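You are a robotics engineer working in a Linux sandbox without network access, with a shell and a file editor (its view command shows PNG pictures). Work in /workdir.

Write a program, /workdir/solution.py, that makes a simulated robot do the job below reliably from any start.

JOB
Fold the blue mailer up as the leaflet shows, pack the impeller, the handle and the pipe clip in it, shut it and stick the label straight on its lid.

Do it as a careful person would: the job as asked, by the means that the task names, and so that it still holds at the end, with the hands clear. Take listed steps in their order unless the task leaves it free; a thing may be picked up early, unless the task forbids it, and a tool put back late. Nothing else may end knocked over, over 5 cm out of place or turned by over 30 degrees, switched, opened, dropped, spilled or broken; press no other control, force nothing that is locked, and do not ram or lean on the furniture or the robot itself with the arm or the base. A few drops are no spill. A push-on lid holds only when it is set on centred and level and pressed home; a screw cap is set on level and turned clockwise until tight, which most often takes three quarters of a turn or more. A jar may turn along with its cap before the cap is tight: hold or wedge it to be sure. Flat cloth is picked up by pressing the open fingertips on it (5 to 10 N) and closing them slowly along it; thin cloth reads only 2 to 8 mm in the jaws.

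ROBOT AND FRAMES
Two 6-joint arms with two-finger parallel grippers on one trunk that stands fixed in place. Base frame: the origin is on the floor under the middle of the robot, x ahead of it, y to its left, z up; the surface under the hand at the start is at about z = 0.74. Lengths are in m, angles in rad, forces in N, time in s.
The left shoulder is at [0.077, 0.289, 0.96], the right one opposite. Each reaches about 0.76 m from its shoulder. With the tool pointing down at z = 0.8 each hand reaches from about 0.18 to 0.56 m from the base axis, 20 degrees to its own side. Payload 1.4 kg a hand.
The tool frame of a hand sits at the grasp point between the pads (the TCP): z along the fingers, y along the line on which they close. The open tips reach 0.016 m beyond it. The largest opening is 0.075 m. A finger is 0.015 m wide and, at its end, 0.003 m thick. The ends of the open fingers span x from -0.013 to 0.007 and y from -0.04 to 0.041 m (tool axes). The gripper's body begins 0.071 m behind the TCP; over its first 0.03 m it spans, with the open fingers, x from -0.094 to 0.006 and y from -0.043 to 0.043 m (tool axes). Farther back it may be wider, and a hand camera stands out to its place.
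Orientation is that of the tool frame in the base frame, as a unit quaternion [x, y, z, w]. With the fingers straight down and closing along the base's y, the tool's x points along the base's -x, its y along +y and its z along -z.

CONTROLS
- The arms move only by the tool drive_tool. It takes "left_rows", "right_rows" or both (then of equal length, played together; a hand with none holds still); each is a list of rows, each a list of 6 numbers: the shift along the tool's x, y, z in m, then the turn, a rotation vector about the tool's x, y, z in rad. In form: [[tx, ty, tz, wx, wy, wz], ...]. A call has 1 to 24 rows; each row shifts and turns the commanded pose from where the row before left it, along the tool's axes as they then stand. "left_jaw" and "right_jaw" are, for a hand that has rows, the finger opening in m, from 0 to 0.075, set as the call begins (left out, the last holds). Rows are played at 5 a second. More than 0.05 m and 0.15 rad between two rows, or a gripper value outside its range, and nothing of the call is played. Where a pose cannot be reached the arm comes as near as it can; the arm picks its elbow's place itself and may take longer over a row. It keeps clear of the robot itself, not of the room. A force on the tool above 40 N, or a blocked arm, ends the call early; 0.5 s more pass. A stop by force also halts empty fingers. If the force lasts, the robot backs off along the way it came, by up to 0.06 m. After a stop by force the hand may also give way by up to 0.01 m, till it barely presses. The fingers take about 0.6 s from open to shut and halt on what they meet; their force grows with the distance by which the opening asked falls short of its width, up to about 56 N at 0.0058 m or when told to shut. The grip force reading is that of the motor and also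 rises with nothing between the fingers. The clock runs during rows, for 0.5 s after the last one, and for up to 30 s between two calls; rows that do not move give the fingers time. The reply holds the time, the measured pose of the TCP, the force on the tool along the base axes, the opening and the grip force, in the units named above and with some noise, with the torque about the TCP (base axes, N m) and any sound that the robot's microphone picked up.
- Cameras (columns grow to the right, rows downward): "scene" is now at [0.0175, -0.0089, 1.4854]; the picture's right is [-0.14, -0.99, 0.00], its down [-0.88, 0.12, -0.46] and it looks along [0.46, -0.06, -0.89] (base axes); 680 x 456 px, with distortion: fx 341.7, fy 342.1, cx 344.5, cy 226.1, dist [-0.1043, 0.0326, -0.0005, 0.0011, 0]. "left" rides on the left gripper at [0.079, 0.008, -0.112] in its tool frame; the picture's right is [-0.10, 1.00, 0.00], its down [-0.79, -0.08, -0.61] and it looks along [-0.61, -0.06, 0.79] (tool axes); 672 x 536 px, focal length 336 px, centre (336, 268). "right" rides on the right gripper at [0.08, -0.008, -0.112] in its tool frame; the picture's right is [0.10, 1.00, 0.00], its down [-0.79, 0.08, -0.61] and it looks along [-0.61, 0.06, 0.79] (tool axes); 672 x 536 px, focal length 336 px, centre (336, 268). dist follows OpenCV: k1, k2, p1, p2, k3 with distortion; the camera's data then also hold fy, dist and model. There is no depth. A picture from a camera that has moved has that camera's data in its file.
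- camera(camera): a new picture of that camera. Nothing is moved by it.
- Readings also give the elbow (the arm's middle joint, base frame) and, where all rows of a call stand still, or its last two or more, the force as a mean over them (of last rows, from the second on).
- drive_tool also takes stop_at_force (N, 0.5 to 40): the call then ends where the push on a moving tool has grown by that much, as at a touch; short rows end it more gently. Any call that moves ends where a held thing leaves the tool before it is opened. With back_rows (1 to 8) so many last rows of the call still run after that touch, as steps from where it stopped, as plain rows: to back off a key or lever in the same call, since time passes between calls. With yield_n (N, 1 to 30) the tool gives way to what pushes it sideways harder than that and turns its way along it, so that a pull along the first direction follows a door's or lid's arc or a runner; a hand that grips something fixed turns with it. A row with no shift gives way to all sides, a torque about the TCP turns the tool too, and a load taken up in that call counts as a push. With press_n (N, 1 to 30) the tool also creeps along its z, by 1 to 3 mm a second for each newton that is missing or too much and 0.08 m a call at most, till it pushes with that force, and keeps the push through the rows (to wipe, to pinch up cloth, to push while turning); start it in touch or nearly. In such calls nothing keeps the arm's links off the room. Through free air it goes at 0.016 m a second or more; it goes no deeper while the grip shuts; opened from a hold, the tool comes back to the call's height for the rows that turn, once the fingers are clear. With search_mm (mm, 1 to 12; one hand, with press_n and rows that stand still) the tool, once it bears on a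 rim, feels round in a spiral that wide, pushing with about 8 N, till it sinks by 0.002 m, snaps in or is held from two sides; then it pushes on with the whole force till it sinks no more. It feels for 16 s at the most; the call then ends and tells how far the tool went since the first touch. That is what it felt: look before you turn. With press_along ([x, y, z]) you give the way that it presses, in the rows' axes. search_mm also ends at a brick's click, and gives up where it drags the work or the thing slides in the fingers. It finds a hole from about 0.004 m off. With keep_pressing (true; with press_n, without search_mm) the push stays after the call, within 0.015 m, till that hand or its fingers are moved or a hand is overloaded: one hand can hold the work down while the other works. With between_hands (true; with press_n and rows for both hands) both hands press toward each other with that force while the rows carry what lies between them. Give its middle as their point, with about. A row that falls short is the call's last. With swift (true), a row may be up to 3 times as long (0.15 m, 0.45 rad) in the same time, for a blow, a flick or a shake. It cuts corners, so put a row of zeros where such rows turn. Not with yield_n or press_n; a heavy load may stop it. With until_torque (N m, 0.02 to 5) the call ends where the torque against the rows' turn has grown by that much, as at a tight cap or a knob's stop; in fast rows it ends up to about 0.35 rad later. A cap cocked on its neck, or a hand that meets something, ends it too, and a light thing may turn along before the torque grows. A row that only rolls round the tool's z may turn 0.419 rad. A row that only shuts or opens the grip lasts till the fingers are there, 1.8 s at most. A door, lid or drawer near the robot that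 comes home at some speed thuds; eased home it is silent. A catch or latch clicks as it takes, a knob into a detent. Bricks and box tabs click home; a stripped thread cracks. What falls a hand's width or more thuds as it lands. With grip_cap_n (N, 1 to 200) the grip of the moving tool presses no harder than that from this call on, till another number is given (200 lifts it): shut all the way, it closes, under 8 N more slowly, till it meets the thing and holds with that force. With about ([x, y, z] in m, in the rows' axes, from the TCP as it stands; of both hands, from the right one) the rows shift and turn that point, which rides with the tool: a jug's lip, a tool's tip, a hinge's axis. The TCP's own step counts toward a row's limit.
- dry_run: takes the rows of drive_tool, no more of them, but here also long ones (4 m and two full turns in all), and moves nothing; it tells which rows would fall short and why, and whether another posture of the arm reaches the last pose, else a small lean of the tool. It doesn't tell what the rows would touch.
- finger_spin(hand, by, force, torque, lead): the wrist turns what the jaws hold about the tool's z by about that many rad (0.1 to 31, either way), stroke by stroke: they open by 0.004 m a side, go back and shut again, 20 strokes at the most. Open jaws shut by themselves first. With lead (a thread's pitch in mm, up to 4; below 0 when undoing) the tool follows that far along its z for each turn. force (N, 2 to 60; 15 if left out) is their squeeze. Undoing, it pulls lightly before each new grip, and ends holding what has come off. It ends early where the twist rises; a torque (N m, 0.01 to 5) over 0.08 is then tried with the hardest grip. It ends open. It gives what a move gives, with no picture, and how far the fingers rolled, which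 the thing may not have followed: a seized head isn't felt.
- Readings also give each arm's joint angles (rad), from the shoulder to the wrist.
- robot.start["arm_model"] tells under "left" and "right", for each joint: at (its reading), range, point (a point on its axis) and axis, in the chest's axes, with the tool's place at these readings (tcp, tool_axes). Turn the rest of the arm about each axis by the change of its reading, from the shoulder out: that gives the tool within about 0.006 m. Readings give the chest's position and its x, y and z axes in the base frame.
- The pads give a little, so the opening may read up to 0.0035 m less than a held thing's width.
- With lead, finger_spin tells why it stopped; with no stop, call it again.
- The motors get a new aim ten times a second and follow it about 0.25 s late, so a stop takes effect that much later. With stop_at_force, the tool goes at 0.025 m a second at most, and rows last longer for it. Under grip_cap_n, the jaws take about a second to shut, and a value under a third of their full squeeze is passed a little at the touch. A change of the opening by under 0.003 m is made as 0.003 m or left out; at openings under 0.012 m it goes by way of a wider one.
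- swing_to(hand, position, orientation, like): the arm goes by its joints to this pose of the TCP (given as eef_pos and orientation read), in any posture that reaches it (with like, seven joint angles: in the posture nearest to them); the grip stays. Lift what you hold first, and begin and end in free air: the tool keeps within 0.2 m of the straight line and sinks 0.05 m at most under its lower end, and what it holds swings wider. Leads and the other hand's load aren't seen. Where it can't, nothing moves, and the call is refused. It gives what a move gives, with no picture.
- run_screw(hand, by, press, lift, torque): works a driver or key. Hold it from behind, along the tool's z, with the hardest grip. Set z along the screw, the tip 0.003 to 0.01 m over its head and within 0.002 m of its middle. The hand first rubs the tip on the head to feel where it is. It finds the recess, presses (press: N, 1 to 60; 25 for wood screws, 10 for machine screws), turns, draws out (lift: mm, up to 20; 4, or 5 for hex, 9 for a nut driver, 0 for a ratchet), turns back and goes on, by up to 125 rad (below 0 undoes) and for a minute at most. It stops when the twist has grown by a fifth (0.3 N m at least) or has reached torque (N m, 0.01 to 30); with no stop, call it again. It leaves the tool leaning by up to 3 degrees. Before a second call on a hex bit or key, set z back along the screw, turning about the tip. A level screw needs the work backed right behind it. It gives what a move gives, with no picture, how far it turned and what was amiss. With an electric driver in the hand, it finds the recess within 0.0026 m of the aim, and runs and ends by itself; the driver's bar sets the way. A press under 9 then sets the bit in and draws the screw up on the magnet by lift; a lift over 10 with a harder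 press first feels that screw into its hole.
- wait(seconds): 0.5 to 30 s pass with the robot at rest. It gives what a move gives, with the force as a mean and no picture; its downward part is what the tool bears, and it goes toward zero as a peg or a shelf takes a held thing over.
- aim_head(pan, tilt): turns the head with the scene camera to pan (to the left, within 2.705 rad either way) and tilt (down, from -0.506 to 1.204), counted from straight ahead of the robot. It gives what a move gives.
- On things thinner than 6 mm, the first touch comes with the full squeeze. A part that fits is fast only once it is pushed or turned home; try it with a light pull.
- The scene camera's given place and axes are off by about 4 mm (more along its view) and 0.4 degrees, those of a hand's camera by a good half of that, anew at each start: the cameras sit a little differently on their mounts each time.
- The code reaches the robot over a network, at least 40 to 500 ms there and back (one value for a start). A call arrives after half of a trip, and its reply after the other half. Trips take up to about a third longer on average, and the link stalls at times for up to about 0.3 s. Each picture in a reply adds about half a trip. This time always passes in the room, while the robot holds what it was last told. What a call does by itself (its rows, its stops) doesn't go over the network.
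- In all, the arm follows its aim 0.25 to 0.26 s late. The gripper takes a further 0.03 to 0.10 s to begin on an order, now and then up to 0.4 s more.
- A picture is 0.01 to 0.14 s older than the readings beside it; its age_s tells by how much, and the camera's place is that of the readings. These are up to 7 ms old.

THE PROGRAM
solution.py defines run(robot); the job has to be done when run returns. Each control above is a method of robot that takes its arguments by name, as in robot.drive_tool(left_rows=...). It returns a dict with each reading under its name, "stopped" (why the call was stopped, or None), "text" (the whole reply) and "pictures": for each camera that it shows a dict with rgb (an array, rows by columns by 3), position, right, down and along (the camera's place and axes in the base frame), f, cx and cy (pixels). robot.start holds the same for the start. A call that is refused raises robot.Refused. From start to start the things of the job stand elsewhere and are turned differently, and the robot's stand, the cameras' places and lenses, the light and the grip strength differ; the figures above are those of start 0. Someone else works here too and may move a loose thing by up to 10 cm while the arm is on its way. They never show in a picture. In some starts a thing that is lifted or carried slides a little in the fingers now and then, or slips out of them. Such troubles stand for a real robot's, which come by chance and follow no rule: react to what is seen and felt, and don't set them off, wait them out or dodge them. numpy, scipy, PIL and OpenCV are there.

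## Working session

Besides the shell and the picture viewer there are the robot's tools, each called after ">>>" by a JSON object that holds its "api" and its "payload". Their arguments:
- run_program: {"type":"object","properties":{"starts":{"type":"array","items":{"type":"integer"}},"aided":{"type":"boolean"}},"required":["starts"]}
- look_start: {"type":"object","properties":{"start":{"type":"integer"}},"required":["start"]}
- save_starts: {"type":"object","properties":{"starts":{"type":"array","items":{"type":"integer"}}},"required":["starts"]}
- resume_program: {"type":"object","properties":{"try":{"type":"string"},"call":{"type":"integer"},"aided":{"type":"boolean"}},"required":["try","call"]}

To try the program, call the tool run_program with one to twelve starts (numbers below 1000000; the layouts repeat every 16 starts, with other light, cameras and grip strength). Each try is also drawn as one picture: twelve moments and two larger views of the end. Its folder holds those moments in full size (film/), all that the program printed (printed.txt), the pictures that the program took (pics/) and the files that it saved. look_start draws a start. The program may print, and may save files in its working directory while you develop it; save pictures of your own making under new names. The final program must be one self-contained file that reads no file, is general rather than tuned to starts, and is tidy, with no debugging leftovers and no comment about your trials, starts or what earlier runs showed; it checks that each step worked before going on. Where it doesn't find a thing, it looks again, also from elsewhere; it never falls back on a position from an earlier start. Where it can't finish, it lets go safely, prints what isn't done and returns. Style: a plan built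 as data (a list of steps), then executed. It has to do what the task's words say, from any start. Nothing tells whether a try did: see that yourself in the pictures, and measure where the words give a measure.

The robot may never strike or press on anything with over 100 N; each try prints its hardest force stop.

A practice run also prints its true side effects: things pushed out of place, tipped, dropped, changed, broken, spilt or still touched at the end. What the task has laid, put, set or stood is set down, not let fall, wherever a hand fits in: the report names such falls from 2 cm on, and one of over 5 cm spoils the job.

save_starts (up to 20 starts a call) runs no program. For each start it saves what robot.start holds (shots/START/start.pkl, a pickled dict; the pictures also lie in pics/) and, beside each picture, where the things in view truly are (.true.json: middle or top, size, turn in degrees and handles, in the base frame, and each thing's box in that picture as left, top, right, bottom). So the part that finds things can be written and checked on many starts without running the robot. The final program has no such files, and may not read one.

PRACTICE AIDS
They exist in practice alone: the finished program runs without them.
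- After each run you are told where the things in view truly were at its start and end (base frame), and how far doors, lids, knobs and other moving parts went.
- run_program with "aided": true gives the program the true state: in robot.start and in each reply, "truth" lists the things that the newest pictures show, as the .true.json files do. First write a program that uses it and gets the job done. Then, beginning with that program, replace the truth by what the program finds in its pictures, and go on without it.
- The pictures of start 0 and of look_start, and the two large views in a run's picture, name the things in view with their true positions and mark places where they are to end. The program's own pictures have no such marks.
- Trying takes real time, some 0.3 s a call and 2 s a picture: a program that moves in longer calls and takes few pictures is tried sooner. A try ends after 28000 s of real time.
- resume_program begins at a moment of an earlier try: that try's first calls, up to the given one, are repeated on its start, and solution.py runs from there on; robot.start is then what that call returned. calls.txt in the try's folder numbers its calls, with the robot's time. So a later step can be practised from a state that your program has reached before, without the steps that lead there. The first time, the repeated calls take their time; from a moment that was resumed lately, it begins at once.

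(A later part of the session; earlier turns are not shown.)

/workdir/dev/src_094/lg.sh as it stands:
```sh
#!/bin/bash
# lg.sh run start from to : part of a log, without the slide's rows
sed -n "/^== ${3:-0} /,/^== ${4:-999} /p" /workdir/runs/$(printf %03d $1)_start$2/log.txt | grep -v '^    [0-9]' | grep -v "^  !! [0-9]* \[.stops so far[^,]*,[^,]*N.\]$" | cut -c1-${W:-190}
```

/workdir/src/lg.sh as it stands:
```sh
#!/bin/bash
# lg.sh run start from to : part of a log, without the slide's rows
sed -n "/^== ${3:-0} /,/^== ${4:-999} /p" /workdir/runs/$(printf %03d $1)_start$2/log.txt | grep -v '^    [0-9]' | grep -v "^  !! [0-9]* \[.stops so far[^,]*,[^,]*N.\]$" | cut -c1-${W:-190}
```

```bash
cd /workdir/src; cat e_rig.py j_plan.py
```

```text
# ---------------------------------------------------------------- the robot

class Rig:
    """The robot's controls in terms of true fingertip poses, and what is known of the scene."""

    def __init__(self, robot):
        self.robot = robot
        self.arms = {hand: Arm(hand, robot.start) for hand in HANDS}
        self.mailer = Tracker(self.arms)
        self.parts, self.label = make_parts(), make_label()
        self.clicks = 0
        self.home = self.taken_from = self.pinch = None

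    def call(self, control, **arguments):
        try:
            reply = getattr(self.robot, control)(**arguments)
        except self.robot.Refused as refusal:
            raise Trouble(f"{control} was refused: {refusal}") from None
        self.clicks += sum(line.count("click") for line in reply["text"].split("\n") if line.startswith("heard"))
        if "left_joint angles" in reply:
            for arm in self.arms.values():
                arm.read(reply)
            self.mailer.follow_holder()
        return reply

    def wait(self, seconds):
        self.call("wait", seconds=float(seconds))

    @property
    def free_hands(self):
        return ("left",) if self.pinch else HANDS

    def picture(self, camera, *hulls):
        view = View(camera, self.call("camera", camera=camera)["pictures"][camera])
        self.mailer.prepare(view, *hulls)
        return view

    def look(self, camera, *hulls):
        """Fit the mailer to a new picture, but for the hulls. Where that surprises, make sure that nobody has moved it."""
        mailer, view = self.mailer, self.picture(camera, *hulls)
        kept, frame = (mailer.x.copy(), mailer.cov.copy()), mailer.frame
        centre = carry(inverse(view.pose), frame[:3, 3])
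        _, match = mailer.update(view)
        jump = np.linalg.norm(carry(view.pose, centre) - mailer.frame[:3, 3])
        self.odd=(jump,mailer.agreement(view),match.sum(),len(match))
        if not mailer.holder and (jump > 0.012 or mailer.agreement(view) < 0.87 or match.sum() < 0.55 * len(match)):
            mailer.x, mailer.cov = kept
            self.check_place(*hulls)
            mailer.update(view)
            if mailer.agreement(view) < 0.65:
                raise Trouble("the mailer isn't where it should be")

    def check_place(self, *hulls):
        """See with the head's camera whether the mailer still stands where it should."""
        mailer, view = self.mailer, self.picture("scene", *hulls)
        kept, frame, before = (mailer.x.copy(), mailer.cov.copy()), mailer.frame, mailer.overlap(view)[0]
        mailer.search_near(view)
        shift, turned = off_by(frame, mailer.frame)
        self.show(f"  check {shift:.0f} {turned:.0f} {before:.0f} {mailer.overlap(view)[0]:.0f} {mailer.agreement(view):.2f}")
        if (shift < 10 and turned < 4) or mailer.overlap(view)[0] < before + 60:
            mailer.x, mailer.cov = kept
            mailer.place_camera(view)
        elif shift > 20:
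            raise Trouble("the mailer has been moved")

    def find_again(self, *bounds):
        if self.mailer.search_near(self.picture("scene"), *bounds) < 0.8:
            raise Trouble("the mailer isn't where it should be")

    def measure(self, name, likely, low, high, *cameras):
        """A crease's angle in degrees, from the first of the cameras that sees its panel well."""
        self.mailer.expect(name, likely, 10)
        for camera in cameras:
            if self.mailer.find(self.picture(camera), name, low, high) >= 8 and self.mailer.doubt(name) < 2:
                return self.mailer.angle(name)
        return None

    def is_home(self, mm, degrees):
        """Whether the mailer stands that near the place to which it was last taken."""
        x, y, yaw = self.home
        return np.all(np.less(off_by(self.mailer.frame, pose((x, y, TABLE), about("z", yaw))), (mm, degrees)))

    def spot(self, hand, x, y, z, *attitude):
        """A pose in the mailer's frame, with y counted toward the hand's own side."""
        return self.at(x, SIGN[hand] * y, z, aim(hand, *attitude))

    def at(self, x, y, z, axes):
        """A pose given in the mailer's frame, in millimetres."""
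        return self.mailer.frame @ pose(np.array([x, y, z]) * MM, axes)

    def along(self, x, y, z):
        return self.mailer.frame[:3, :3] @ np.array([x, y, z], float)

    def where(self, hand):
        """The fingertips in the mailer's frame, in millimetres."""
        return carry(inverse(self.mailer.frame), self.arms[hand].tip[:3, 3]) / MM

    def room(self, hand, path, jaw, *obstacles):
        """How much room (m) the arm has along a path, to its joints' ends, the robot and the obstacles.

        Each obstacle gives its distances from points while the hand is at the k-th pose.
        Returns the least room up to each pose."""
        arm, other, q, least, out = self.arms[hand], self.arms[OTHER[hand]], None, 0.03, []
        theirs, their_radii = other.balls(other.wanted, other.jaw)
        for k, target in enumerate(path):
            q = arm.posture(target, q)
            if q is None:
                break
            middles, radii = arm.balls(q, jaw * MM)
            plinth = np.linalg.norm(np.maximum(middles[:, ::2] - PLINTH, 0), axis=1) - 0.012
            gaps = [plinth, (cdist(middles, theirs) - their_radii).min(1) - 0.012, middles[:, 2] - TABLE + 0.01]
            gaps += [obstacle(middles, k) for obstacle in obstacles]
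            least = min(least, np.min(gaps - radii), np.abs(arm.limits.T - q).min() / 10 - 0.006)
            out.append(least)
            if least < 0:
                break
        return np.array(out + [-1] * (len(path) - len(out)))

    def travel(self, hand, target, **options):
        """Go to a pose by the joints."""
        arm = self.arms[hand]
        q = arm.posture(target)
        if q is None:
            raise Trouble(f"the {hand} hand can't reach {np.round(target[:3, 3], 3).tolist()}")
        steps = np.linspace(arm.wanted, q, 2 + int(np.abs(q - arm.wanted).max() / 0.1))[1:]
        self.move(hand, [arm.chain(k + arm.offset)[0] @ TIP for k in steps], step=60, swing=12, **options)

    def play(self, commands, rest, options):
        """Send joint commands to the arms as rows, followed by rest rows that stand still."""
        rows = {hand: [] for hand in commands}
        for k in range(max(map(len, commands.values())) + rest):
            ends = {hand: (self.arms[hand].sent, qs[min(k, len(qs) - 1)]) for hand, qs in commands.items()}
            steps = [self.arms[hand].step(*ends[hand]) for hand in ends]
            n = 1 + int(max(max(np.linalg.norm(s[:3]) / 0.045, np.linalg.norm(s[3:]) / 0.135) for s in steps))
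            for hand, (a, b) in ends.items():
                qs = np.linspace(a, b, n + 1)
                rows[hand] += [self.arms[hand].step(*pair).tolist() for pair in zip(qs, qs[1:])]
                self.arms[hand].sent = b
        for k in range(0, len(rows[hand]), 24):
            reply = self.call("drive_tool", **{hand + "_rows": rows[hand][k:k + 24] for hand in rows}, **options)
            if reply["stopped"]:
                for hand in rows:
                    self.arms[hand].resync()
                if len(rows) == 1:
                    idle = self.arms[OTHER[hand]]
                    kept, idle.sent = idle.sent, idle.q.copy()
                    self.play({idle.hand: [kept]}, 1, {})
                kind = Slipped if "left the tool" in reply["text"] else Trouble
                raise kind(f"the move was cut short: {reply['stopped']}")
            if "out of reach" in reply["text"]:
                for hand in rows:
                    self.rebase(hand)
                short = max(map(float, re.findall(r"short by ([\d.]+) m", reply["text"])), default=0)
                if short > 0.015 or k + 24 < len(rows[hand]):
                    raise Trouble("a pose is out of reach")

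    def rebase(self, hand):
        """Give the arm its command anew as a pose, so that no error of the rows before lives on."""
        arm = self.arms[hand]
        arm.resync()
        tool = arm.chain(arm.q)[0]
        with suppress(Trouble):
            self.call("swing_to", hand=hand, position=tool[:3, 3].tolist(), like=np.insert(arm.q, 2, 0).tolist(),
                      orientation=Rotation.from_matrix(tool[:3, :3]).as_quat().tolist())

    def move(self, hand, targets, force=(0, 0, 0), step=25, swing=6, jaw=None, settle=0, rest=2, contact=TIP,
             loaded=False, **options):
        """Take the fingertips through the targets, step mm and swing degrees a row.

        force is the push of the fingertips (one, or one for each target); settle is how often a
        remaining miss is corrected. Unless the hand is loaded, card that leaves the fingers is no trouble."""
        arm = self.arms[hand]
        targets = targets if isinstance(targets, list) else [targets]
        path, forces = [arm.goal], []
        for target, push in zip(targets, np.broadcast_to(force, (len(targets), 3))):
            piece = between(path[-1], target, step * MM, swing * DEG)
            path += piece
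            forces += [push] * len(piece)
        if jaw is not None:
            options[hand + "_jaw"] = jaw * MM
        before, path = arm.q, path[1:]
        for again in (True, True, True, False):
            try:
                self.play({hand: arm.commands(path, forces, contact)}, rest, options)
                break
            except Slipped:
                if loaded or not again:
                    raise
                k = np.argmin([np.linalg.norm((place - arm.tip)[:3, 3]) for place in path])
                path, forces = path[k:], forces[k:]
        for _ in range(settle):
            if np.linalg.norm((arm.tip - path[-1])[:3, 3]) < 0.9 * MM:
                break
            arm.learn(before)
            before = arm.q
            self.play({hand: arm.commands(path[-1:], forces[-1:])}, 1, {})




# ---------------------------------------------------------------- the plan

def find_mailer(rig):
    """Search the flat blank all over the table."""
    for pan in (0, -0.25, 0.25):
        rig.call("aim_head", pan=pan, tilt=1.08)
        fit = rig.mailer.relocate(rig.picture("scene"), np.arange(0.22, 0.66, 0.06), np.arange(-0.32, 0.2, 0.06), range(0, 360, 30))
        if fit > 0.85 and rig.mailer.update(rig.picture("scene"))[1].sum() > 100:
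            return
    raise Trouble("the mailer is nowhere to be seen")


def find_label(rig):
    """Look for the label with the head's camera, then with the right hand's from several places."""
    if rig.label.search(rig.picture("scene"), (0.38, -0.38), 0.23):
        return
    for x, y in ((0.36, -0.42), (0.36, -0.28), (0.26, -0.36)):
        rig.travel("right", pose((x, y, 0.98), aim("right", 0, 0)), jaw=75)
        if rig.label.search(rig.picture("right"), (x + 0.1, y), (0.2, 0.16)):
            return park(rig, "right")
    raise Trouble("the label is nowhere to be seen")


def look_round(rig):
    for hand in HANDS:
        park(rig, hand)
    find_mailer(rig)
    find_label(rig)
    for part in rig.parts.values():
        find_part(rig, part)
    rig.show(f"found {rig.label.score:.2f} {[round(float(p.score),2) for p in rig.parts.values()]}")


def step_back(rig):
    for hand in HANDS:
        park(rig, hand)
    rig.look("scene")
    rig.show("back")


def left_of_feeder(rig, least, gap):
    """The nearest y, from least on, that is a gap left of the feeder."""
    corners = np.c_[oblong(OVERHANG, OVERHANG + 120, 60), np.zeros(4)] * MM
    return max(least, carry(rig.label.pose, corners)[:, 1].max() + gap)


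def lay_out(rig):
    """Square the flat blank to the robot, near enough for both hands."""
    if rig.mailer.angle("back") < 12:
        shove(rig, 0.325, left_of_feeder(rig, 0.02, 0.26), 0)


def move_on(rig):
    """Make room in front of the blank."""
    if rig.mailer.angle("front") < 40:
        shove(rig, 0.42, left_of_feeder(rig, 0.075, 0.26), 0, (14, 4))


def fetch(rig):
    """Bring the mailer back if it has strayed from its place: by a wall, if one stands free."""
    if rig.home is None or rig.is_home(28, 9):
        return
    if rig.mailer.angle("front") < 40 or rig.mailer.angle("lid") > 30:
        return shove(rig, *rig.home, (18, 6))
    hand = "left" if rig.mailer.x[1] + rig.home[1] > 0.2 else "right"
    take, leave = (grip_wall, let_wall_go) if rig.mailer.angle("tuck") > 35 else (hold_front, let_front_go)
    park(rig, OTHER[hand])
    rig.travel(hand, rig.spot(hand, -70, 150, 170, 80, 15, 10), jaw=40)
    take(rig, hand)
    carry_box(rig, hand, *rig.home)
    leave(rig, hand)
    park(rig, hand)


def make_way(rig):
    """Make room for the right hand between the blank and the feeder."""
    carry_box(rig, "left", 0.41, min(0.23, left_of_feeder(rig, 0.2, 0.385)))


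PLAN = [
    ("finding the things", [(look_round,)]),
    *[(f"putting the {name} aside", [(clear_away, name)]) for name in HANDLING],
    ("raising the back wall", [
        (step_back,), (lay_out,), (prise_wing, "left"), (lift_back, "left"), (raise_back, "left")]),
    ("flattening the lid's wing", [(flatten_wing, "left")]),
    ("folding the left side wall", [
        (step_back,), (move_on,), (raise_front, "right"), (hold_front, "right"), (right_back, "left"),
        (fold_ear, "left", "back"), (fold_ear, "left", "front"), (right_back, "left"),
        (curl_wall, "left", 137, 18), (wipe_wall, "left"), (lock_wall, "left")]),
    ("folding the right side wall", [
        (hold_wall, "left"), (let_front_go, "right"), (make_way,),
        (fold_ear, "right", "back"), (fold_ear, "right", "front"),
        (curl_wall, "right", 90, 15), (wipe_wall, "right"), (lock_wall, "right")]),
    ("setting the box ready", [
        (let_wall_go, "right"), (park, "right"), (hold_wall, "left"), (carry_box, "left", 0.425, 0.06),
        (let_wall_go, "left"), (step_back,)]),
    *[(f"packing the {name}", [(pack, name)]) for name in HANDLING],
    ("folding the tuck flap and the right wing", [
        (fetch,), (grip_wall, "left"), (fold_tuck, "right"), (fold_wing, "right"), (let_wall_go, "left")]),
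    ("folding the left wing", [
        (grip_wall, "right"), (fold_wing, "left"), (park, "left"), (carry_box, "right", *SHUTTING_PLACE), (let_wall_go, "right")]),
    ("shutting the lid", [(pin_box, "right"), (shut_lid, "left"), (unpin_box, "right")]),
    ("laying the label on the lid", [(take_label,), (lay_label,)]),
    ("pressing the label down", [(press_label,)]),
]
TRIES = 4


# ---------------------------------------------------------------- carrying it out

def withdraw(rig, hand):
    """Put back the part that a hand holds, open it and draw it out the way its fingers point."""
    arm = rig.arms[hand]
    if hand == "left" and rig.taken_from is not None and arm.jaw > 5 * MM:
        height = max(90, (arm.tip[2, 3] - TABLE) / MM)
        rig.move(hand, [pose((*place[:2, 3], TABLE + height * MM), place[:3, :3]) for place in (arm.tip, rig.taken_from)])
        set_down(rig, rig.taken_from)
    if arm.tip[2, 3] < 1.0 and not (hand == "right" and rig.pinch):
        rig.move(hand, arm.tip, jaw=np.clip(arm.jaw / MM + 10, 25, 75), grip_cap_n=200, rest=4)
        rig.move(hand, arm.goal @ pose((0, 0, -0.07)), step=10)
        rig.move(hand, pose((*arm.goal[:2, 3], max(0.97, arm.goal[2, 3])), arm.goal[:3, :3]))


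def stand_clear(rig):
    """Let go safely and take both hands out of the way, the one that holds the mailer last."""
    hands = sorted(HANDS, key=lambda hand: hand == rig.mailer.holder)
    rig.mailer.ride(None)
    for action, hand in product((withdraw, park), hands):
        with suppress(Trouble):
            action(rig, hand)
    rig.taken_from = None


def take_stock(rig):
    """See afresh where the mailer is and how its panels stand."""
    mailer = rig.mailer
    for name in CREASES:
        if name not in mailer.settled:
            mailer.expect(name, settles(mailer.angle(name)) if mailer.angle(name) > 100 else mailer.angle(name), 6)
    rig.find_again()
    for hand in rig.free_hands if mailer.angle("back") > 12 else ():
        with suppress(Trouble):
            rig.travel(hand, rig.spot(hand, -20, 170, 215, 80, 5, -15), jaw=75)
            rig.look(hand)
            park(rig, hand)
    rig.show("stock "+" ".join(f"{short(n)}{mailer.angle(n):.0f}/{rig.fresh.get(n,'?')}" for n in CREASES))


def carry_out(rig, plan):
    """Do the stages in turn. After a trouble, let go, look and take the stage up again."""
    for done, (purpose, steps) in enumerate(plan):
        for attempt in range(TRIES):
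            try:
                if attempt and done:
                    take_stock(rig)
                    fetch(rig)
                for step, *arguments in steps:
                    step(rig, *arguments)
                break
            except Trouble as trouble:
                print(f"Trouble in {purpose}: {trouble}.")
                stand_clear(rig)
        else:
            return print("Not done: " + "; ".join(purpose for purpose, _ in plan[done:]) + ".")
    print("The mailer is folded, packed, shut and labelled.")
```

```bash
cd /workdir/src; W=230 ./lg.sh 100 132 14 20 | head -90
```

```text
== 14 right_back left @309 t=595
  arc 103 now 104 b-1 shift[ 2.9  1.3 -2.7] #318 l:[ 22.9  57.  199.6] F[ 3  0 -2] j0.0/37 back=92 lid=14
  measure back likely 86 -> 95.9+-1.6 true 86.7 #321 back=87
== 15 fold_ear left back @321 t=622
  arc 148 now 148 b-0 shift[-0.5 -1.   1.8] #336 l:[31.9 56.8 21.5] F[-4  2  3] j0.0/38 box(415,65,-1) e(0,-1,0) back=72 lbe=144
  measure left back ear likely 85 -> 87.7+-1.8 true 86.1 #341 lbe=86
== 16 fold_ear left front @341 t=666
  arc 148 now 152 b-1 shift[-0.3  1.5 -2.6] #355 l:[-38.   56.   39.4] F[-3  1  0] j0.0/38 box(417,64,-2) e(-1,-1,0) lfe=143
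  measure left front ear likely 87 -> 86.0+-0.9 true 85.1 #360 lfe=85
== 17 right_back left @360 t=707
  arc 103 now 102 b2 shift[ 0.2  1.1 -4.6] #369 l:[ 28.   58.4 203.1] F[ 1  0 -1] j0.0/38 back=91
  measure back likely 86 -> 97.4+-1.6 true 87.0 #372 back=87
== 18 curl_wall left 137 18 @372 t=733
up #382 l:[ -4.8 109.2 113.1] F[ 3  4 -3] j0.0/37 box(420,57,-4) e(-0,1,2) back=69 lfe=87 lo=77 lw=54
== 19 wipe_wall left @385 t=758
wipe 57 48 [ 1.5 -0.1 -2.5] #387 l:[-6.5 62.  71.7] F[0 3 0] j48.5/0 lbe=101 lfe=98 li=18 lo=91 lt=63 lw=25 lid=11
wipe 56 38 [ 2.2 -0.1 -1.6] #389 l:[-5.4 62.3 59.1] F[-4  2  6] j36.3/3 lbe=98 li=65 lt=52
  !! 390 ['stopped in row 3 (left hand): the held thing left the tool; the commanded pose is now the measured one']
wipe 50 34 [ 4.2 -0.2 -2.8] #393 l:[-3.6 62.6 52.5] F[-5  4  9] j33.0/3 lbe=96 lfe=102 li=90 lt=43
  !! 394 ['stopped in row 3 (left hand): the held thing left the tool; the commanded pose is now the measured one']
wipe 40 32 [ 6.5 -0.3 -5.6] #397 l:[ 2.6 63.3 44.7] F[-7  3 16] j32.7/6 lbe=92 lfe=90 li=105 lt=37
EXC 19 @398 the left inner wall doesn't go down ['wipe_wall']
Trouble in folding the left side wall: the left inner wall doesn't go down.
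  check 0 0 2205 2219 0.96 #411 box(450,54,-3) e(-7,-1,-0) front=55 lbe=86 lfe=85 li=61 lo=51 lt=32
  look410 left 66/186 jump 7 agree 0.96
  check 0 0 1777 1979 0.97 #416 
  look415 right 117/187 jump 13 agree 0.96
stock front56/? back72/? lid6/? tuck5/? lo57/51.3 lt1/31.8 li1/61.4 lfe85/85.0 lbe86/? lw25/25.0 ro7/? rt-1/? ri-1/1.1 rfe1/? rbe-6/? rw0/? #418 
  check 5 0 699 866 0.91 #430 box(452,57,-4) e(-10,-3,0) back=72 front=82
  look429 right 27/57 jump 2 agree 0.99
  check 5 1 693 866 0.91 #432 
  look431 scene 104/248 jump 5 agree 0.91
held #432 r:[-53.6 -29.6  38.8] F[-2 -1 10] j2.0/52 
  look435 scene 112/244 jump 3 agree 0.90
carried #435 r:[-54.1 -27.5  39.7] F[ 0 -1  9] j2.3/52 box(439,70,-2) e(-12,-2,1) 
== 10 step_back @441 t=875
back #444 box(439,69,0) e(-8,-2,-0) 
== 11 move_on @444 t=877
== 12 raise_front right @444 t=877
== 13 hold_front right @444 t=877
  check 9 2 784 853 0.91 #455 box(445,72,-1) e(-5,2,-3) back=74 front=81
  look454 scene 112/253 jump 4 agree 0.91
held #455 r:[-58.3 -22.8  42.7] F[-3 -2 10] j2.0/53 box(445,72,-1) e(-7,-3,-0) 
== 14 right_back left @455 t=894
  arc 103 now 102 b3 shift[ 1.7 -0.1 -3. ] #463 l:[ 28.5  58.7 205.1] F[ 1 -1 -2] j0.0/37 box(445,72,-1,t2) e(-7,-3,-0) back=85 front=83 lw=9 lid=21
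  measure back likely 86 -> 91.2+-1.7 true 82.8 #466 box(445,72,-1) e(-7,-3,-0) back=83 front=81 lo=49 lid=16
== 15 fold_ear left back @466 t=921
== 16 fold_ear left front @466 t=921
== 17 right_back left @466 t=921
== 18 curl_wall left 137 18 @466 t=921
  look469 left 76/155 jump 4 agree 0.96
== 19 wipe_wall left @470 t=931
wipe 57 48 [ 4.5 -0.1  0.7] #472 l:[-11.5  66.4  66.3] F[ 1  3 -2] j47.9/0 box(445,72,-1) e(-6,-4,0) lbe=92 lfe=91 lo=90 lw=18
wipe 56 38 [ 8.9 -0.1  4.9] #474 l:[-11.5  67.8  53.6] F[-3  4  3] j38.0/1 box(445,72,-1) e(-6,-4,0) lbe=99 lfe=97 li=76 lt=40
wipe 50 34 [14.5 -0.2  9.6] #476 l:[-9.5 70.1 42.8] F[-4  4  4] j32.7/2 lbe=94 lfe=93 li=91 lt=48
wipe 40 32 [19.1 -0.3 13.4] #478 l:[-0.6 71.3 33.7] F[-4  4  3] j32.3/1 lbe=91 lfe=91 li=97 lt=51
wipe 28 30 [20.  -0.3 15.5] #480 l:[13.8 74.7 24.5] F[-1  0  3] j28.7/1 box(446,71,-2) e(-7,-3,1) li=104 lt=53
wipe 20 30 [20.  -0.3 15.7] #482 l:[23.  75.  19.7] F[-1  1  3] j28.7/1 box(446,70,-2) e(-7,-2,1) 
wipe 19 30 [18.9 -0.3 15.6] #484 l:[24.9 75.6 19.2] F[-3  2  3] j28.7/1 li=105
== 20 lock_wall left @484 t=945 l-res [-15.5   5.4  -4.3 -60.   44.  -18.4]
== 14 right_back left @563 t=1094
  arc 103 now 103 b-1 shift[ 4.9 -0.7  9.3] #571 l:[ 25.5  58.6 199.7] F[-1  0 -2] j0.0/35 back=87 lw=17 lid=18
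  measure back likely 86 -> 97.4+-1.4 true 86.5 #574 lw=18 lid=16
== 15 fold_ear left back @574 t=1119 l-res [ -8.4 -54.9  29.2 -12.5  -4.4 -10.2]
== 16 fold_ear left front @574 t=1119 l-res [ -8.4 -54.9  29.2 -12.5  -4.4 -10.2]
== 17 right_back left @574 t=1119 l-res [ -8.4 -54.9  29.2 -12.5  -4.4 -10.2]
== 18 curl_wall left 137 18 @574 t=1119 l-res [ -8.4 -54.9  29.2 -12.5  -4.4 -10.2]
  look577 left 66/152 jump 2 agree 0.96
== 19 wipe_wall left @578 t=1129
wipe 57 48 [9.9 0.4 5.7] #580 l:[-20.6  66.1  58. ] F[ 0  2 -1] j48.2/1 back=85 lbe=90 lfe=90 lo=90
wipe 56 38 [19.2  0.8 13.1] #582 l:[-20.2  68.9  48.2] F[-4  3  1] j38.0/1 box(441,73,3) e(3,-1,-1) back=82 li=84 lt=42
wipe 50 34 [20.   1.1 19.4] #584 l:[-14.6  70.7  40.1] F[-4  4  2] j32.3/1 box(441,72,2) e(3,-0,0) li=94 lt=49
wipe 40 32 [20.   1.4 20. ] #586 l:[-5.  70.7 35.5] F[-3  2  3] j32.3/2 box(442,71,2) e(3,-0,-0) li=97
wipe 28 30 [20.   1.4 20. ] #588 l:[12.7 74.6 27.1] F[-1  1  3] j28.4/1 box(443,70,2) e(2,1,-0) back=80 lbe=91 li=104 lt=53 lid=13
wipe 20 30 [20.   1.4 18.7] #590 l:[21.9 74.7 22.2] F[-2  1  3] j28.4/1 li=106
wipe 19 30 [19.4  1.4 17.4] #592 l:[23.9 75.4 21.2] F[-2 -1  4] j28.4/0 
== 20 lock_wall left @592 t=1143 l-res [-13.8 -10.4  -3.2 -63.3  55.5 -18.2]
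== 14 right_back left @671 t=1291
  arc 103 now 102 b2 shift[ 4.4 -1.5  6.9] #679 l:[ 28.1  58.6 203.9] F[ 0  1 -2] j0.0/37 back=87 lid=18
  measure back likely 86 -> 96.9+-1.6 true 86.8 #682 lid=16
== 15 fold_ear left back @682 t=1316 l-res [ -5.8 -49.6  24.8  -4.1   0.6  -6.9]
== 16 fold_ear left front @682 t=1316 l-res [ -5.8 -49.6  24.8  -4.1   0.6  -6.9]
== 17 right_back left @682 t=1316 l-res [ -5.8 -49.6  24.8  -4.1   0.6  -6.9]
== 18 curl_wall left 137 18 @682 t=1316 l-res [ -5.8 -49.6  24.8  -4.1   0.6  -6.9]
== 19 wipe_wall left @686 t=1326
wipe 57 48 [6.6 0.5 2.7] #688 l:[-15.3  66.6  63. ] F[ 0  2 -1] j48.2/0 back=85 lbe=90 lfe=90 lo=90
wipe 56 38 [13.2  1.  10.8] #690 l:[-15.3  68.9  47.1] F[-2  3  2] j38.0/1 box(436,74,3) e(3,-1,1) back=80 li=87 lt=46 lw=25 lid=13
wipe 50 34 [20.   1.6 16.5] #692 l:[-13.4  70.2  41.1] F[-3  3  1] j35.3/1 li=95 lt=49
wipe 40 32 [20.   1.9 19.5] #694 l:[-1.2 70.8 34.9] F[-5  4  2] j31.7/2 box(437,73,3) e(3,-1,1) lbe=91 li=99 lt=53
wipe 28 30 [20.   1.9 18.6] #696 l:[15.4 73.3 29.5] F[-2  1  4] j29.0/2 box(438,72,2) e(3,-0,2) li=102 lt=55 lw=23
```

```bash
cd /workdir/src; W=200 ./lg.sh 100 132 6 14 | head -70
```

```text
== 6 prise_wing left @142 t=252
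hold #148 r:[133.5 -17.9  -2.2] F[ 1 -1 24] j0.0/35 
edge #156 l:[185.5 130.7  -2. ] F[-5  9  1] j0.0/40 
  arc 21 now 21 b-1 shift[-1.6 -1.1  4.1] #160 l:[185.8 126.3  19.8] F[ 1  7 -2] j0.0/40 lw=21
  measure left wing likely 8 -> 5.9+-0.7 true 6.5 #163 lw=6
== 7 lift_back left @166 t=299
hold #172 r:[ 16.8 -30.3  -1.1] F[ 0  0 24] j0.0/35 
in #180 l:[186.  108.6  36.3] F[ 3  1 -2] j74.9/0 box(327,23,0) e(-0,-1,-0) 
root #182 l:[181.8  50.5  42.7] F[0 3 0] j74.9/0 back=5 lw=21
up #184 l:[128.4  60.  138.8] F[ 5  1 -5] j74.9/0 back=54 lw=18 lid=7
  measure back likely 21 -> 24.0+-1.6 true 24.4 #187 box(327,23,0) e(0,-3,-0) back=24 lw=9 lid=1
== 8 raise_back left @187 t=336
  arc 92 now 92 b3 shift[-3.  -2.9 -4. ] #197 l:[ 63.7  56.2 205.9] F[ 5  1 -1] j0.0/35 back=85 lid=8
hold #208 r:[  17.  -152.1    0.6] F[-1 -1 21] j0.0/35 lid=1
  arc 142 now 141 b3 shift[-1.9 -1.9 -2.8] #214 l:[-92.   56.4 142.4] F[5 1 1] j0.0/35 lid=6
inward 1 34 #216 l:[-20.1  47.2  47.3] F[-7  1  8] j0.0/35 back=142 lbe=-12 lid=32 rbe=-12
inward 2 33 #217 l:[-20.   47.3  47.1] F[-8  1 10] j0.0/35 
inward 3.5 33 #218 l:[-19.8  47.3  46.8] F[-8  1 10] j0.0/35 
inward 5 33 #219 l:[-19.6  47.4  46.6] F[-7  0 10] j0.0/35 
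press 3.0 polar 151.3 #220 l:[-15.9  46.6  46.4] F[ 0 -1  9] j0.0/35 back=143 lbe=-15 lid=28 rbe=-15
press 2.0 polar 151.1 #221 l:[-15.4  46.9  46.4] F[ 0 -1  9] j0.0/36 
press 2.0 polar 151.1 #222 l:[-15.5  46.9  46.4] F[0 0 9] j0.0/36 
press 2.0 polar 151.1 #223 l:[-15.4  46.8  46.4] F[ 0 -2  8] j0.0/36 
press 2.0 polar 151.1 #224 l:[-15.4  46.8  46.4] F[ 0 -1  9] j0.0/35 
press 2.0 polar 151.1 #225 l:[-15.4  46.9  46.4] F[-1 -1  8] j0.0/36 
press 2.0 polar 151.1 #226 l:[-15.4  46.9  46.4] F[-1  0  8] j0.0/35 
  measure back likely 86 -> 97.7+-1.7 true 87.0 #230 box(329,23,-1) e(0,-3,0) back=87 lid=16 rbe=-5
== 9 flatten_wing left @233 t=450
pinched #240 l:[ 42.6  67.1 142.8] F[ 0 -1  0] j2.3/52 box(327,24,-1) e(2,-1,-1) lbe=-5 lw=1 lid=14
  measure left wing likely 4 -> -1.6+-1.5 true 6.2 #244 box(327,24,-1) e(-0,-1,-0) lw=6
== 10 step_back @244 t=468
back #248 
== 11 move_on @248 t=478
stroke left 8 [ 30. 200.   3.] [ 0.9 -1.4 -9.9] to [420.  75.] 0 #248 
stroke right 8 [  30. -200.    3.] [ 0.9  1.4 -9.9] to [420.  75.] 0 #253 
  end [ 2.6 -1.3 -0.1] [ 4.1 -0.7 -0. ] #267 
shoved #274 box(415,64,0) e(0,-1,0) 
== 12 raise_front right @274 t=525
tipped #281 l:[163.5   8.5 113.4] F[-6  2  0] j0.0/38 box(421,64,0,t24) e(-6,-1,0) back=62
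fork #284 r:[-85.1 -40.1  50. ] F[ 3  2 -3] j55.8/0 box(421,64,0,t23) e(-6,-1,0) 
  !! 285 ['stopped in row 2 (right hand): the held thing left the tool; the commanded pose is now the measured one']
shut #290 r:[-79.3 -36.8  57.2] F[0 0 3] j3.3/14 box(414,64,-3,t13) e(1,-1,3) front=40 lid=12
down #293 r:[-78.6 -39.6  32.2] F[-2 -1  4] j3.3/14 box(414,63,-2) e(1,-0,2) back=64 front=55
over #296 r:[-43.4 -42.4  36.8] F[-3 -1  4] j2.6/12 box(422,64,-1) e(-7,-1,1) front=99
  measure front likely 55 -> 57.2+-0.6 true 56.2 #299 box(413,64,0) e(-1,-2,-0) back=66 front=56
== 13 hold_front right @299 t=582
held #309 r:[-57.3 -24.8  41. ] F[-2 -2 11] j2.3/52 box(415,65,-1) e(-1,-1,0) front=84
== 14 right_back left @309 t=595
```

```bash
cd /workdir/src; for s in 133 135; do echo "#### $s"; W=200 ./lg.sh 100 $s 8 20 | awk '/^Trouble/{c++} c<1' | grep -v "^press\|^inward" | head -70; done
```

```text
#### 133
== 8 raise_back left @169 t=313
  arc 92 now 92 b2 shift[-2.  -2.5 -0.4] #179 l:[ 63.   56.7 205.7] F[ 5  1 -2] j0.0/37 back=85 lid=8
hold #189 r:[  14.3 -152.    -0.9] F[ 0  1 19] j0.0/38 back=39 lid=1
  arc 142 now 142 b-1 shift[-1.2  0.6 -1. ] #195 l:[-91.6  57.7 137.7] F[4 1 0] j0.0/37 lid=7
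  measure back likely 86 -> 87.3+-0.7 true 88.1 #207 back=88 rbe=-13
== 9 flatten_wing left @210 t=425
pinched #217 l:[ 61.8  68.  138.6] F[2 0 0] j2.2/54 box(333,18,1) e(-6,2,-0) lbe=-13 lw=3
  measure left wing likely 4 -> 5.0+-1.0 true 5.3 #221 box(333,18,1) e(-4,2,-0) lw=5
== 10 step_back @221 t=443
back #225 
== 11 move_on @225 t=454
stroke left 8 [ 30. 200.   3.] [ 0.9 -1.4 -9.9] to [420.  75.] -0 #225 
stroke right 8 [  30. -200.    3.] [ 0.9  1.4 -9.9] to [420.  75.] -0 #230 
  end [ 2.4 -0.3 -0.1] [ 2.1 -0.8 -0.4] #240 
shoved #247 box(419,64,0) e(-4,2,1) 
== 12 raise_front right @247 t=498
tipped #254 l:[172.8   8.6 106.7] F[-6  2  1] j0.0/39 box(428,64,0,t24) e(-14,1,0) back=65 lbe=-9 lid=-0 rbe=-10
fork #257 r:[-84.  -42.2  48.7] F[0 1 2] j55.5/0 box(429,64,0,t23) e(-15,1,0) 
shut #261 r:[-77.7 -38.2  54.9] F[0 0 2] j3.5/11 box(423,66,0,t10) e(-9,-1,0) back=68 front=43
down #264 r:[-76.9 -40.4  35.3] F[-4 -2  6] j3.5/12 box(424,65,0) e(-10,0,0) front=54
over #267 r:[-37.6 -41.9  42.4] F[-4 -2  4] j3.2/10 box(433,65,-1) e(-19,0,1) front=97
  measure front likely 55 -> 56.3+-0.5 true 55.0 #270 box(425,65,0) e(-6,1,0) back=70 front=55
== 13 hold_front right @270 t=555
held #280 r:[-56.9 -25.1  40.9] F[-2 -2 11] j2.5/53 box(427,67,0) e(-7,2,-0) front=84
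== 14 right_back left @280 t=569
  arc 103 now 103 b0 shift[-1.4 -0.2  0.1] #289 l:[ 26.7  58.5 201.5] F[ 1  0 -3] j0.0/38 back=101
  measure back likely 86 -> 87.5+-1.0 true 88.0 #292 back=88
== 15 fold_ear left back @292 t=597
  arc 136 now 148 b8 shift[ 14.5   9.9 -11.9] #306 l:[27.8 51.  36.5] F[-8 -2  6] j0.0/38 box(438,59,-3) e(-10,6,1) back=44 lbe=120
  measure left back ear likely 85 -> None true 56.6 #312 box(438,59,-3) e(-7,3,-1) back=58 lbe=57
== 16 fold_ear left front @312 t=642
  arc 148 now 147 b0 shift[-2.4  3.2 -4.8] #326 l:[-35.7  56.8  40.1] F[-3  0  2] j0.0/38 lfe=142
  measure left front ear likely 85 -> 87.0+-0.9 true 85.4 #331 lfe=85
== 17 right_back left @331 t=685
  arc 103 now 102 b2 shift[-1.8  1.8 -5.7] #341 l:[ 28.8  58.3 203.2] F[ 1 -1 -2] j0.0/38 box(438,60,-3,t1) e(-7,2,-0) back=93 lid=10
  measure back likely 86 -> 80.4+-0.9 true 80.8 #344 box(438,60,-3) e(-6,2,-0) back=81 lid=1
== 18 curl_wall left 137 18 @344 t=717
up #354 l:[ -1.2  96.2 122. ] F[ 4  3 -2] j0.0/38 box(426,62,0) e(-2,2,-1) back=68 lbe=87 lfe=89 li=5 lo=84 lt=6
== 19 wipe_wall left @357 t=743
wipe 57 48 [-3.9  0.1 -6.8] #359 l:[ 2.5 64.5 78.9] F[-1  4  2] j48.8/1 lbe=100 lfe=106 li=16 lo=92 lt=58
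wipe 56 38 [-8.1  0.2 -8.9] #361 l:[ 3.  66.3 64. ] F[-3  5  7] j38.0/2 lfe=113 li=50
wipe 50 34 [-10.5   0.2 -11. ] #363 l:[ 4.1 66.6 54. ] F[-3  4  8] j34.5/2 lbe=96 lfe=103 li=87 lt=45
wipe 40 32 [-10.1   0.2 -14.7] #365 l:[ 6.7 67.9 46.2] F[-6  5 17] j32.5/6 lbe=94 lfe=99 li=102 lt=39
EXC 19 @366 the left inner wall doesn't go down ['wipe_wall']
#### 135
== 8 raise_back left @194 t=358 r-res [ -6.6   6.3 -15.7 -45.8  -7.   -0.8]
  arc 92 now 92 b2 shift[-5.5 -2.6 -4.3] #204 l:[ 66.2  57.7 205.7] F[ 5  1 -1] j0.0/36 back=85 lid=8
hold #215 r:[  18.2 -152.5    0.2] F[-2  0 21] j0.0/36 box(316,11,1) e(6,-2,1) lid=1
  arc 142 now 142 b-0 shift[-2.8 -0.2 -0.7] #221 l:[-93.6  58.6 136.5] F[1 1 3] j0.0/36 lid=8
  measure back likely 86 -> 89.3+-1.0 true 89.3 #233 box(315,11,1) e(6,-1,1) back=89 rbe=-16
== 9 flatten_wing left @236 t=470
pinched #243 l:[ 57.5  68.1 135.1] F[-4  1  0] j2.2/56 box(318,12,1) e(4,-2,0) lbe=-16 lw=2
  measure left wing likely 4 -> 5.0+-1.4 true 6.8 #247 lw=7
== 10 step_back @247 t=488
back #251 
== 11 move_on @251 t=499
stroke left 8 [ 30. 200.   3.] [ 0.9 -1.4 -9.9] to [420.  75.] 0 #251 
stroke right 8 [  30. -200.    3.] [ 0.9  1.4 -9.9] to [420.  75.] 0 #256 box(318,12,1) e(7,-2,-0) 
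  end [ 2.2 -0.3  0.1] [ 4.   0.  -0.1] #270 
shoved #277 box(407,63,1) e(7,-1,-0) 
stroke left 8 [ 30. 200.   3.] [ 0.9 -1.4 -9.9] to [420.  75.] -0 #277 
stroke right 8 [  30. -200.    3.] [ 0.9  1.4 -9.9] to [420.  75.] -0 #282 back=82
  end [-3.   1.2 -0. ] [-3.8 -0.9  0.2] #290 
shoved #297 box(415,75,1) e(7,-1,0) 
== 12 raise_front right @297 t=588
tipped #304 l:[155.    8.6 122.2] F[-5  3  1] j0.0/40 box(423,75,1,t21) e(-0,-1,0) back=72 lbe=-13 lid=-0 rbe=-13
fork #307 r:[-86.8 -43.1  47.2] F[-2 -2  2] j56.1/0 
shut #311 r:[-78.5 -36.6  55.2] F[-1 -1  2] j3.1/15 box(420,78,-1,t11) e(3,-4,2) front=42
down #314 r:[-76.3 -40.2  32.9] F[-3 -2  4] j3.1/16 box(421,77,0) e(2,-3,1) front=55
over #317 r:[-38.5 -45.   39.1] F[-4 -1  5] j2.8/15 box(429,76,0) e(-6,-2,1) front=98
  measure front likely 55 -> 56.1+-0.5 true 55.8 #320 box(422,73,0) e(8,-1,0) back=73 front=56
== 13 hold_front right @320 t=644
held #330 r:[-60.  -18.6  39.9] F[-1 -1  9] j2.5/56 box(427,73,0) e(9,-2,0) front=84
== 14 right_back left @330 t=658
  arc 103 now 102 b1 shift[1.9 6.3 0.1] #338 l:[ 28.   57.6 202.4] F[ 1  0 -2] j0.0/40 box(430,69,-2) e(7,-0,1) back=77
  measure back likely 86 -> 64.7+-1.3 true 66.3 #341 back=66
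== 15 fold_ear left back @341 t=683
  arc 86 now 71 b-13 shift[-25.  -23.5 -14.4] #356 l:[48.4 96.7 36. ] F[ 8  9 -1] j0.0/40 box(426,68,-1,t1) e(9,-1,0) back=102 front=85 lbe=24 lo=-3 lt=2
  measure left back ear likely 37 -> None true 8.3 #362 box(423,69,0) e(9,-1,0) back=89 lbe=8
  arc 146 now 148 b-2 shift[-2.3  6.4 -7.8] #373 l:[35.  58.4 25.1] F[-3  1  2] j0.0/40 box(428,62,-3) e(6,3,2) back=77 lbe=3 lo=-0
  measure left back ear likely 85 -> 4.9+-0.9 true 4.1 #378 box(428,62,-3) e(7,3,0) 
  arc 156 now 156 b1 shift[-2.3 -2.8 -3.6] #393 l:[41.  52.8 25.5] F[-4  2  2] j0.0/40 box(428,63,-3) e(7,2,0) back=70 lbe=150
  measure left back ear likely 90 -> 90.4+-0.6 true 89.6 #398 lbe=90
== 16 fold_ear left front @398 t=820
  arc 148 now 148 b-0 shift[ 1.3 -0.3 -1.8] #413 l:[-35.   57.1  38.4] F[-2  1  0] j0.0/40 lfe=142
  measure left front ear likely 85 -> 86.5+-0.9 true 84.7 #418 box(428,63,-3) e(7,2,0) lfe=85
== 17 right_back left @418 t=864
  arc 103 now 102 b3 shift[ 1.3  3.  -4.8] #427 l:[ 27.8  56.7 204.7] F[ 1  0 -2] j0.0/40 box(428,63,-3,t2) e(7,2,1) back=92 front=87 lid=10
  measure back likely 86 -> 89.5+-1.0 true 89.7 #430 box(428,63,-3) e(8,0,0) back=90 front=85 lid=2
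== 18 curl_wall left 137 18 @430 t=892
up #440 l:[ -4.7  99.7 122.6] F[ 3  2 -3] j0.0/40 box(429,63,-2) e(7,1,0) back=79 lfe=88 li=4 lo=82 lt=5
== 19 wipe_wall left @443 t=918
wipe 57 48 [-0.4  0.  -3.9] #445 l:[-3.2 62.4 74.1] F[0 3 0] j48.4/0 lbe=96 lfe=98 li=14 lo=91 lt=64
wipe 56 38 [-1.5  0.1 -3.5] #447 l:[-2.1 63.6 60. ] F[-3  4  5] j38.4/2 lbe=99 lfe=104 li=40 lt=71
wipe 50 34 [-1.3  0.  -2.6] #449 l:[-0.5 64.4 49. ] F[-2  4  6] j32.9/2 lbe=96 lfe=99 li=68 lt=69
wipe 40 32 [ 1.1 -0.  -0.2] #451 l:[ 3.5 65.4 36. ] F[-1  2  5] j32.2/1 lbe=94 lfe=92 li=83 lt=66
wipe 28 30 [ 4.7 -0.2  2.7] #453 l:[10.7 69.3 23.2] F[-1  0  6] j29.5/2 lbe=92 lfe=90 li=95 lt=64
wipe 20 30 [ 9.6 -0.3  3.1] #455 l:[14.5 70.5 19.3] F[-6  0 11] j29.5/2 back=80
wipe 19 30 [11.5 -0.4  2.8] #457 l:[16.2 69.7 19.4] F[-9  2 10] j29.5/2 box(433,62,-3) e(6,1,1) front=84
== 20 lock_wall left @457 t=933
```

```bash
cd /workdir; ls runs | tail -60 | tr '\n' ' '; cat /tmp/ck.py; for r in 096 097 098 100; do python3 /tmp/ck.py $r 15,16,17,18,19,20 back,lid,"left wing" 2>&1 | head -14; done
```

```text
091_start15 091_start9 092_start0 093_start0 093_start1 093_start11 093_start13 093_start15 093_start2 093_start7 093_start9 094_start0 094_start1 094_start11 094_start13 094_start15 094_start2 094_start3 094_start4 094_start5 094_start7 094_start8 094_start9 097_start101 097_start102 097_start104 097_start105 097_start106 097_start108 097_start109 097_start110 097_start111 097_start96 097_start97 097_start98 098_start104 099_start112 099_start113 099_start114 099_start115 099_start116 099_start117 099_start118 099_start119 099_start120 099_start121 099_start122 099_start123 100_start124 100_start125 100_start126 100_start127 100_start128 100_start129 100_start130 100_start131 100_start132 100_start133 100_start134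 100_start135 import sys,glob,pickle,re,os
run=sys.argv[1]; steps=[int(x) for x in sys.argv[2].split(',')]; names=sys.argv[3].split(',')
TN={'front':'front wall','back':'back wall','lid':'lid','tuck':'tuck flap'}
for s in('left','right'): TN.update({s[0]+'o':f'{s} outer wall',s[0]+'t':f'{s} wall top',s[0]+'i':f'{s} inner wall',s[0]+'fe':f'{s} front ear',s[0]+'be':f'{s} back ear',s[0]+'w':f'{s} lid wing'})
for d in sorted(glob.glob(f'/workdir/runs/{int(run):03d}_start*'),key=lambda d:int(d.split('start')[1])):
    out=[];seen=set()
    for f in sorted(glob.glob(d+'/ck*.pkl'),key=lambda f:int(re.findall(r'\d+',f)[-1])):
        k,st=pickle.load(open(f,'rb'))
        for w in steps:
            if k>=w and w not in seen:
                seen.add(w); T=st['rig']['truth']
                out.append(f"[{k}] "+' '.join(f"{n}{T.get('blue mailer '+TN[n],{}).get('now',-99):.0f}" for n in names))
    print(d.split('start')[1].rjust(2),' | '.join(out))
Traceback (most recent call last):
  File "/tmp/ck.py", line 12, in <module>
    out.append(f"[{k}] "+' '.join(f"{n}{T.get('blue mailer '+TN[n],{}).get('now',-99):.0f}" for n in names))
                         ~~~~~~~~^^^^^^^^^^^^^^^^^^^^^^^^^^^^^^^^^^^^^^^^^^^^^^^^^^^^^^^^^^^^^^^^^^^^^^^^^^
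  File "/tmp/ck.py", line 12, in <genexpr>
    out.append(f"[{k}] "+' '.join(f"{n}{T.get('blue mailer '+TN[n],{}).get('now',-99):.0f}" for n in names))
                                                             ~~^^^
KeyError: 'left wing'
Traceback (most recent call last):
  File "/tmp/ck.py", line 12, in <module>
    out.append(f"[{k}] "+' '.join(f"{n}{T.get('blue mailer '+TN[n],{}).get('now',-99):.0f}" for n in names))
                         ~~~~~~~~^^^^^^^^^^^^^^^^^^^^^^^^^^^^^^^^^^^^^^^^^^^^^^^^^^^^^^^^^^^^^^^^^^^^^^^^^^
  File "/tmp/ck.py", line 12, in <genexpr>
    out.append(f"[{k}] "+' '.join(f"{n}{T.get('blue mailer '+TN[n],{}).get('now',-99):.0f}" for n in names))
                                                             ~~^^^
KeyError: 'left wing'
Traceback (most recent call last):
  File "/tmp/ck.py", line 12, in <module>
    out.append(f"[{k}] "+' '.join(f"{n}{T.get('blue mailer '+TN[n],{}).get('now',-99):.0f}" for n in names))
                         ~~~~~~~~^^^^^^^^^^^^^^^^^^^^^^^^^^^^^^^^^^^^^^^^^^^^^^^^^^^^^^^^^^^^^^^^^^^^^^^^^^
  File "/tmp/ck.py", line 12, in <genexpr>
    out.append(f"[{k}] "+' '.join(f"{n}{T.get('blue mailer '+TN[n],{}).get('now',-99):.0f}" for n in names))
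                                                             ~~^^^
KeyError: 'left wing'
```

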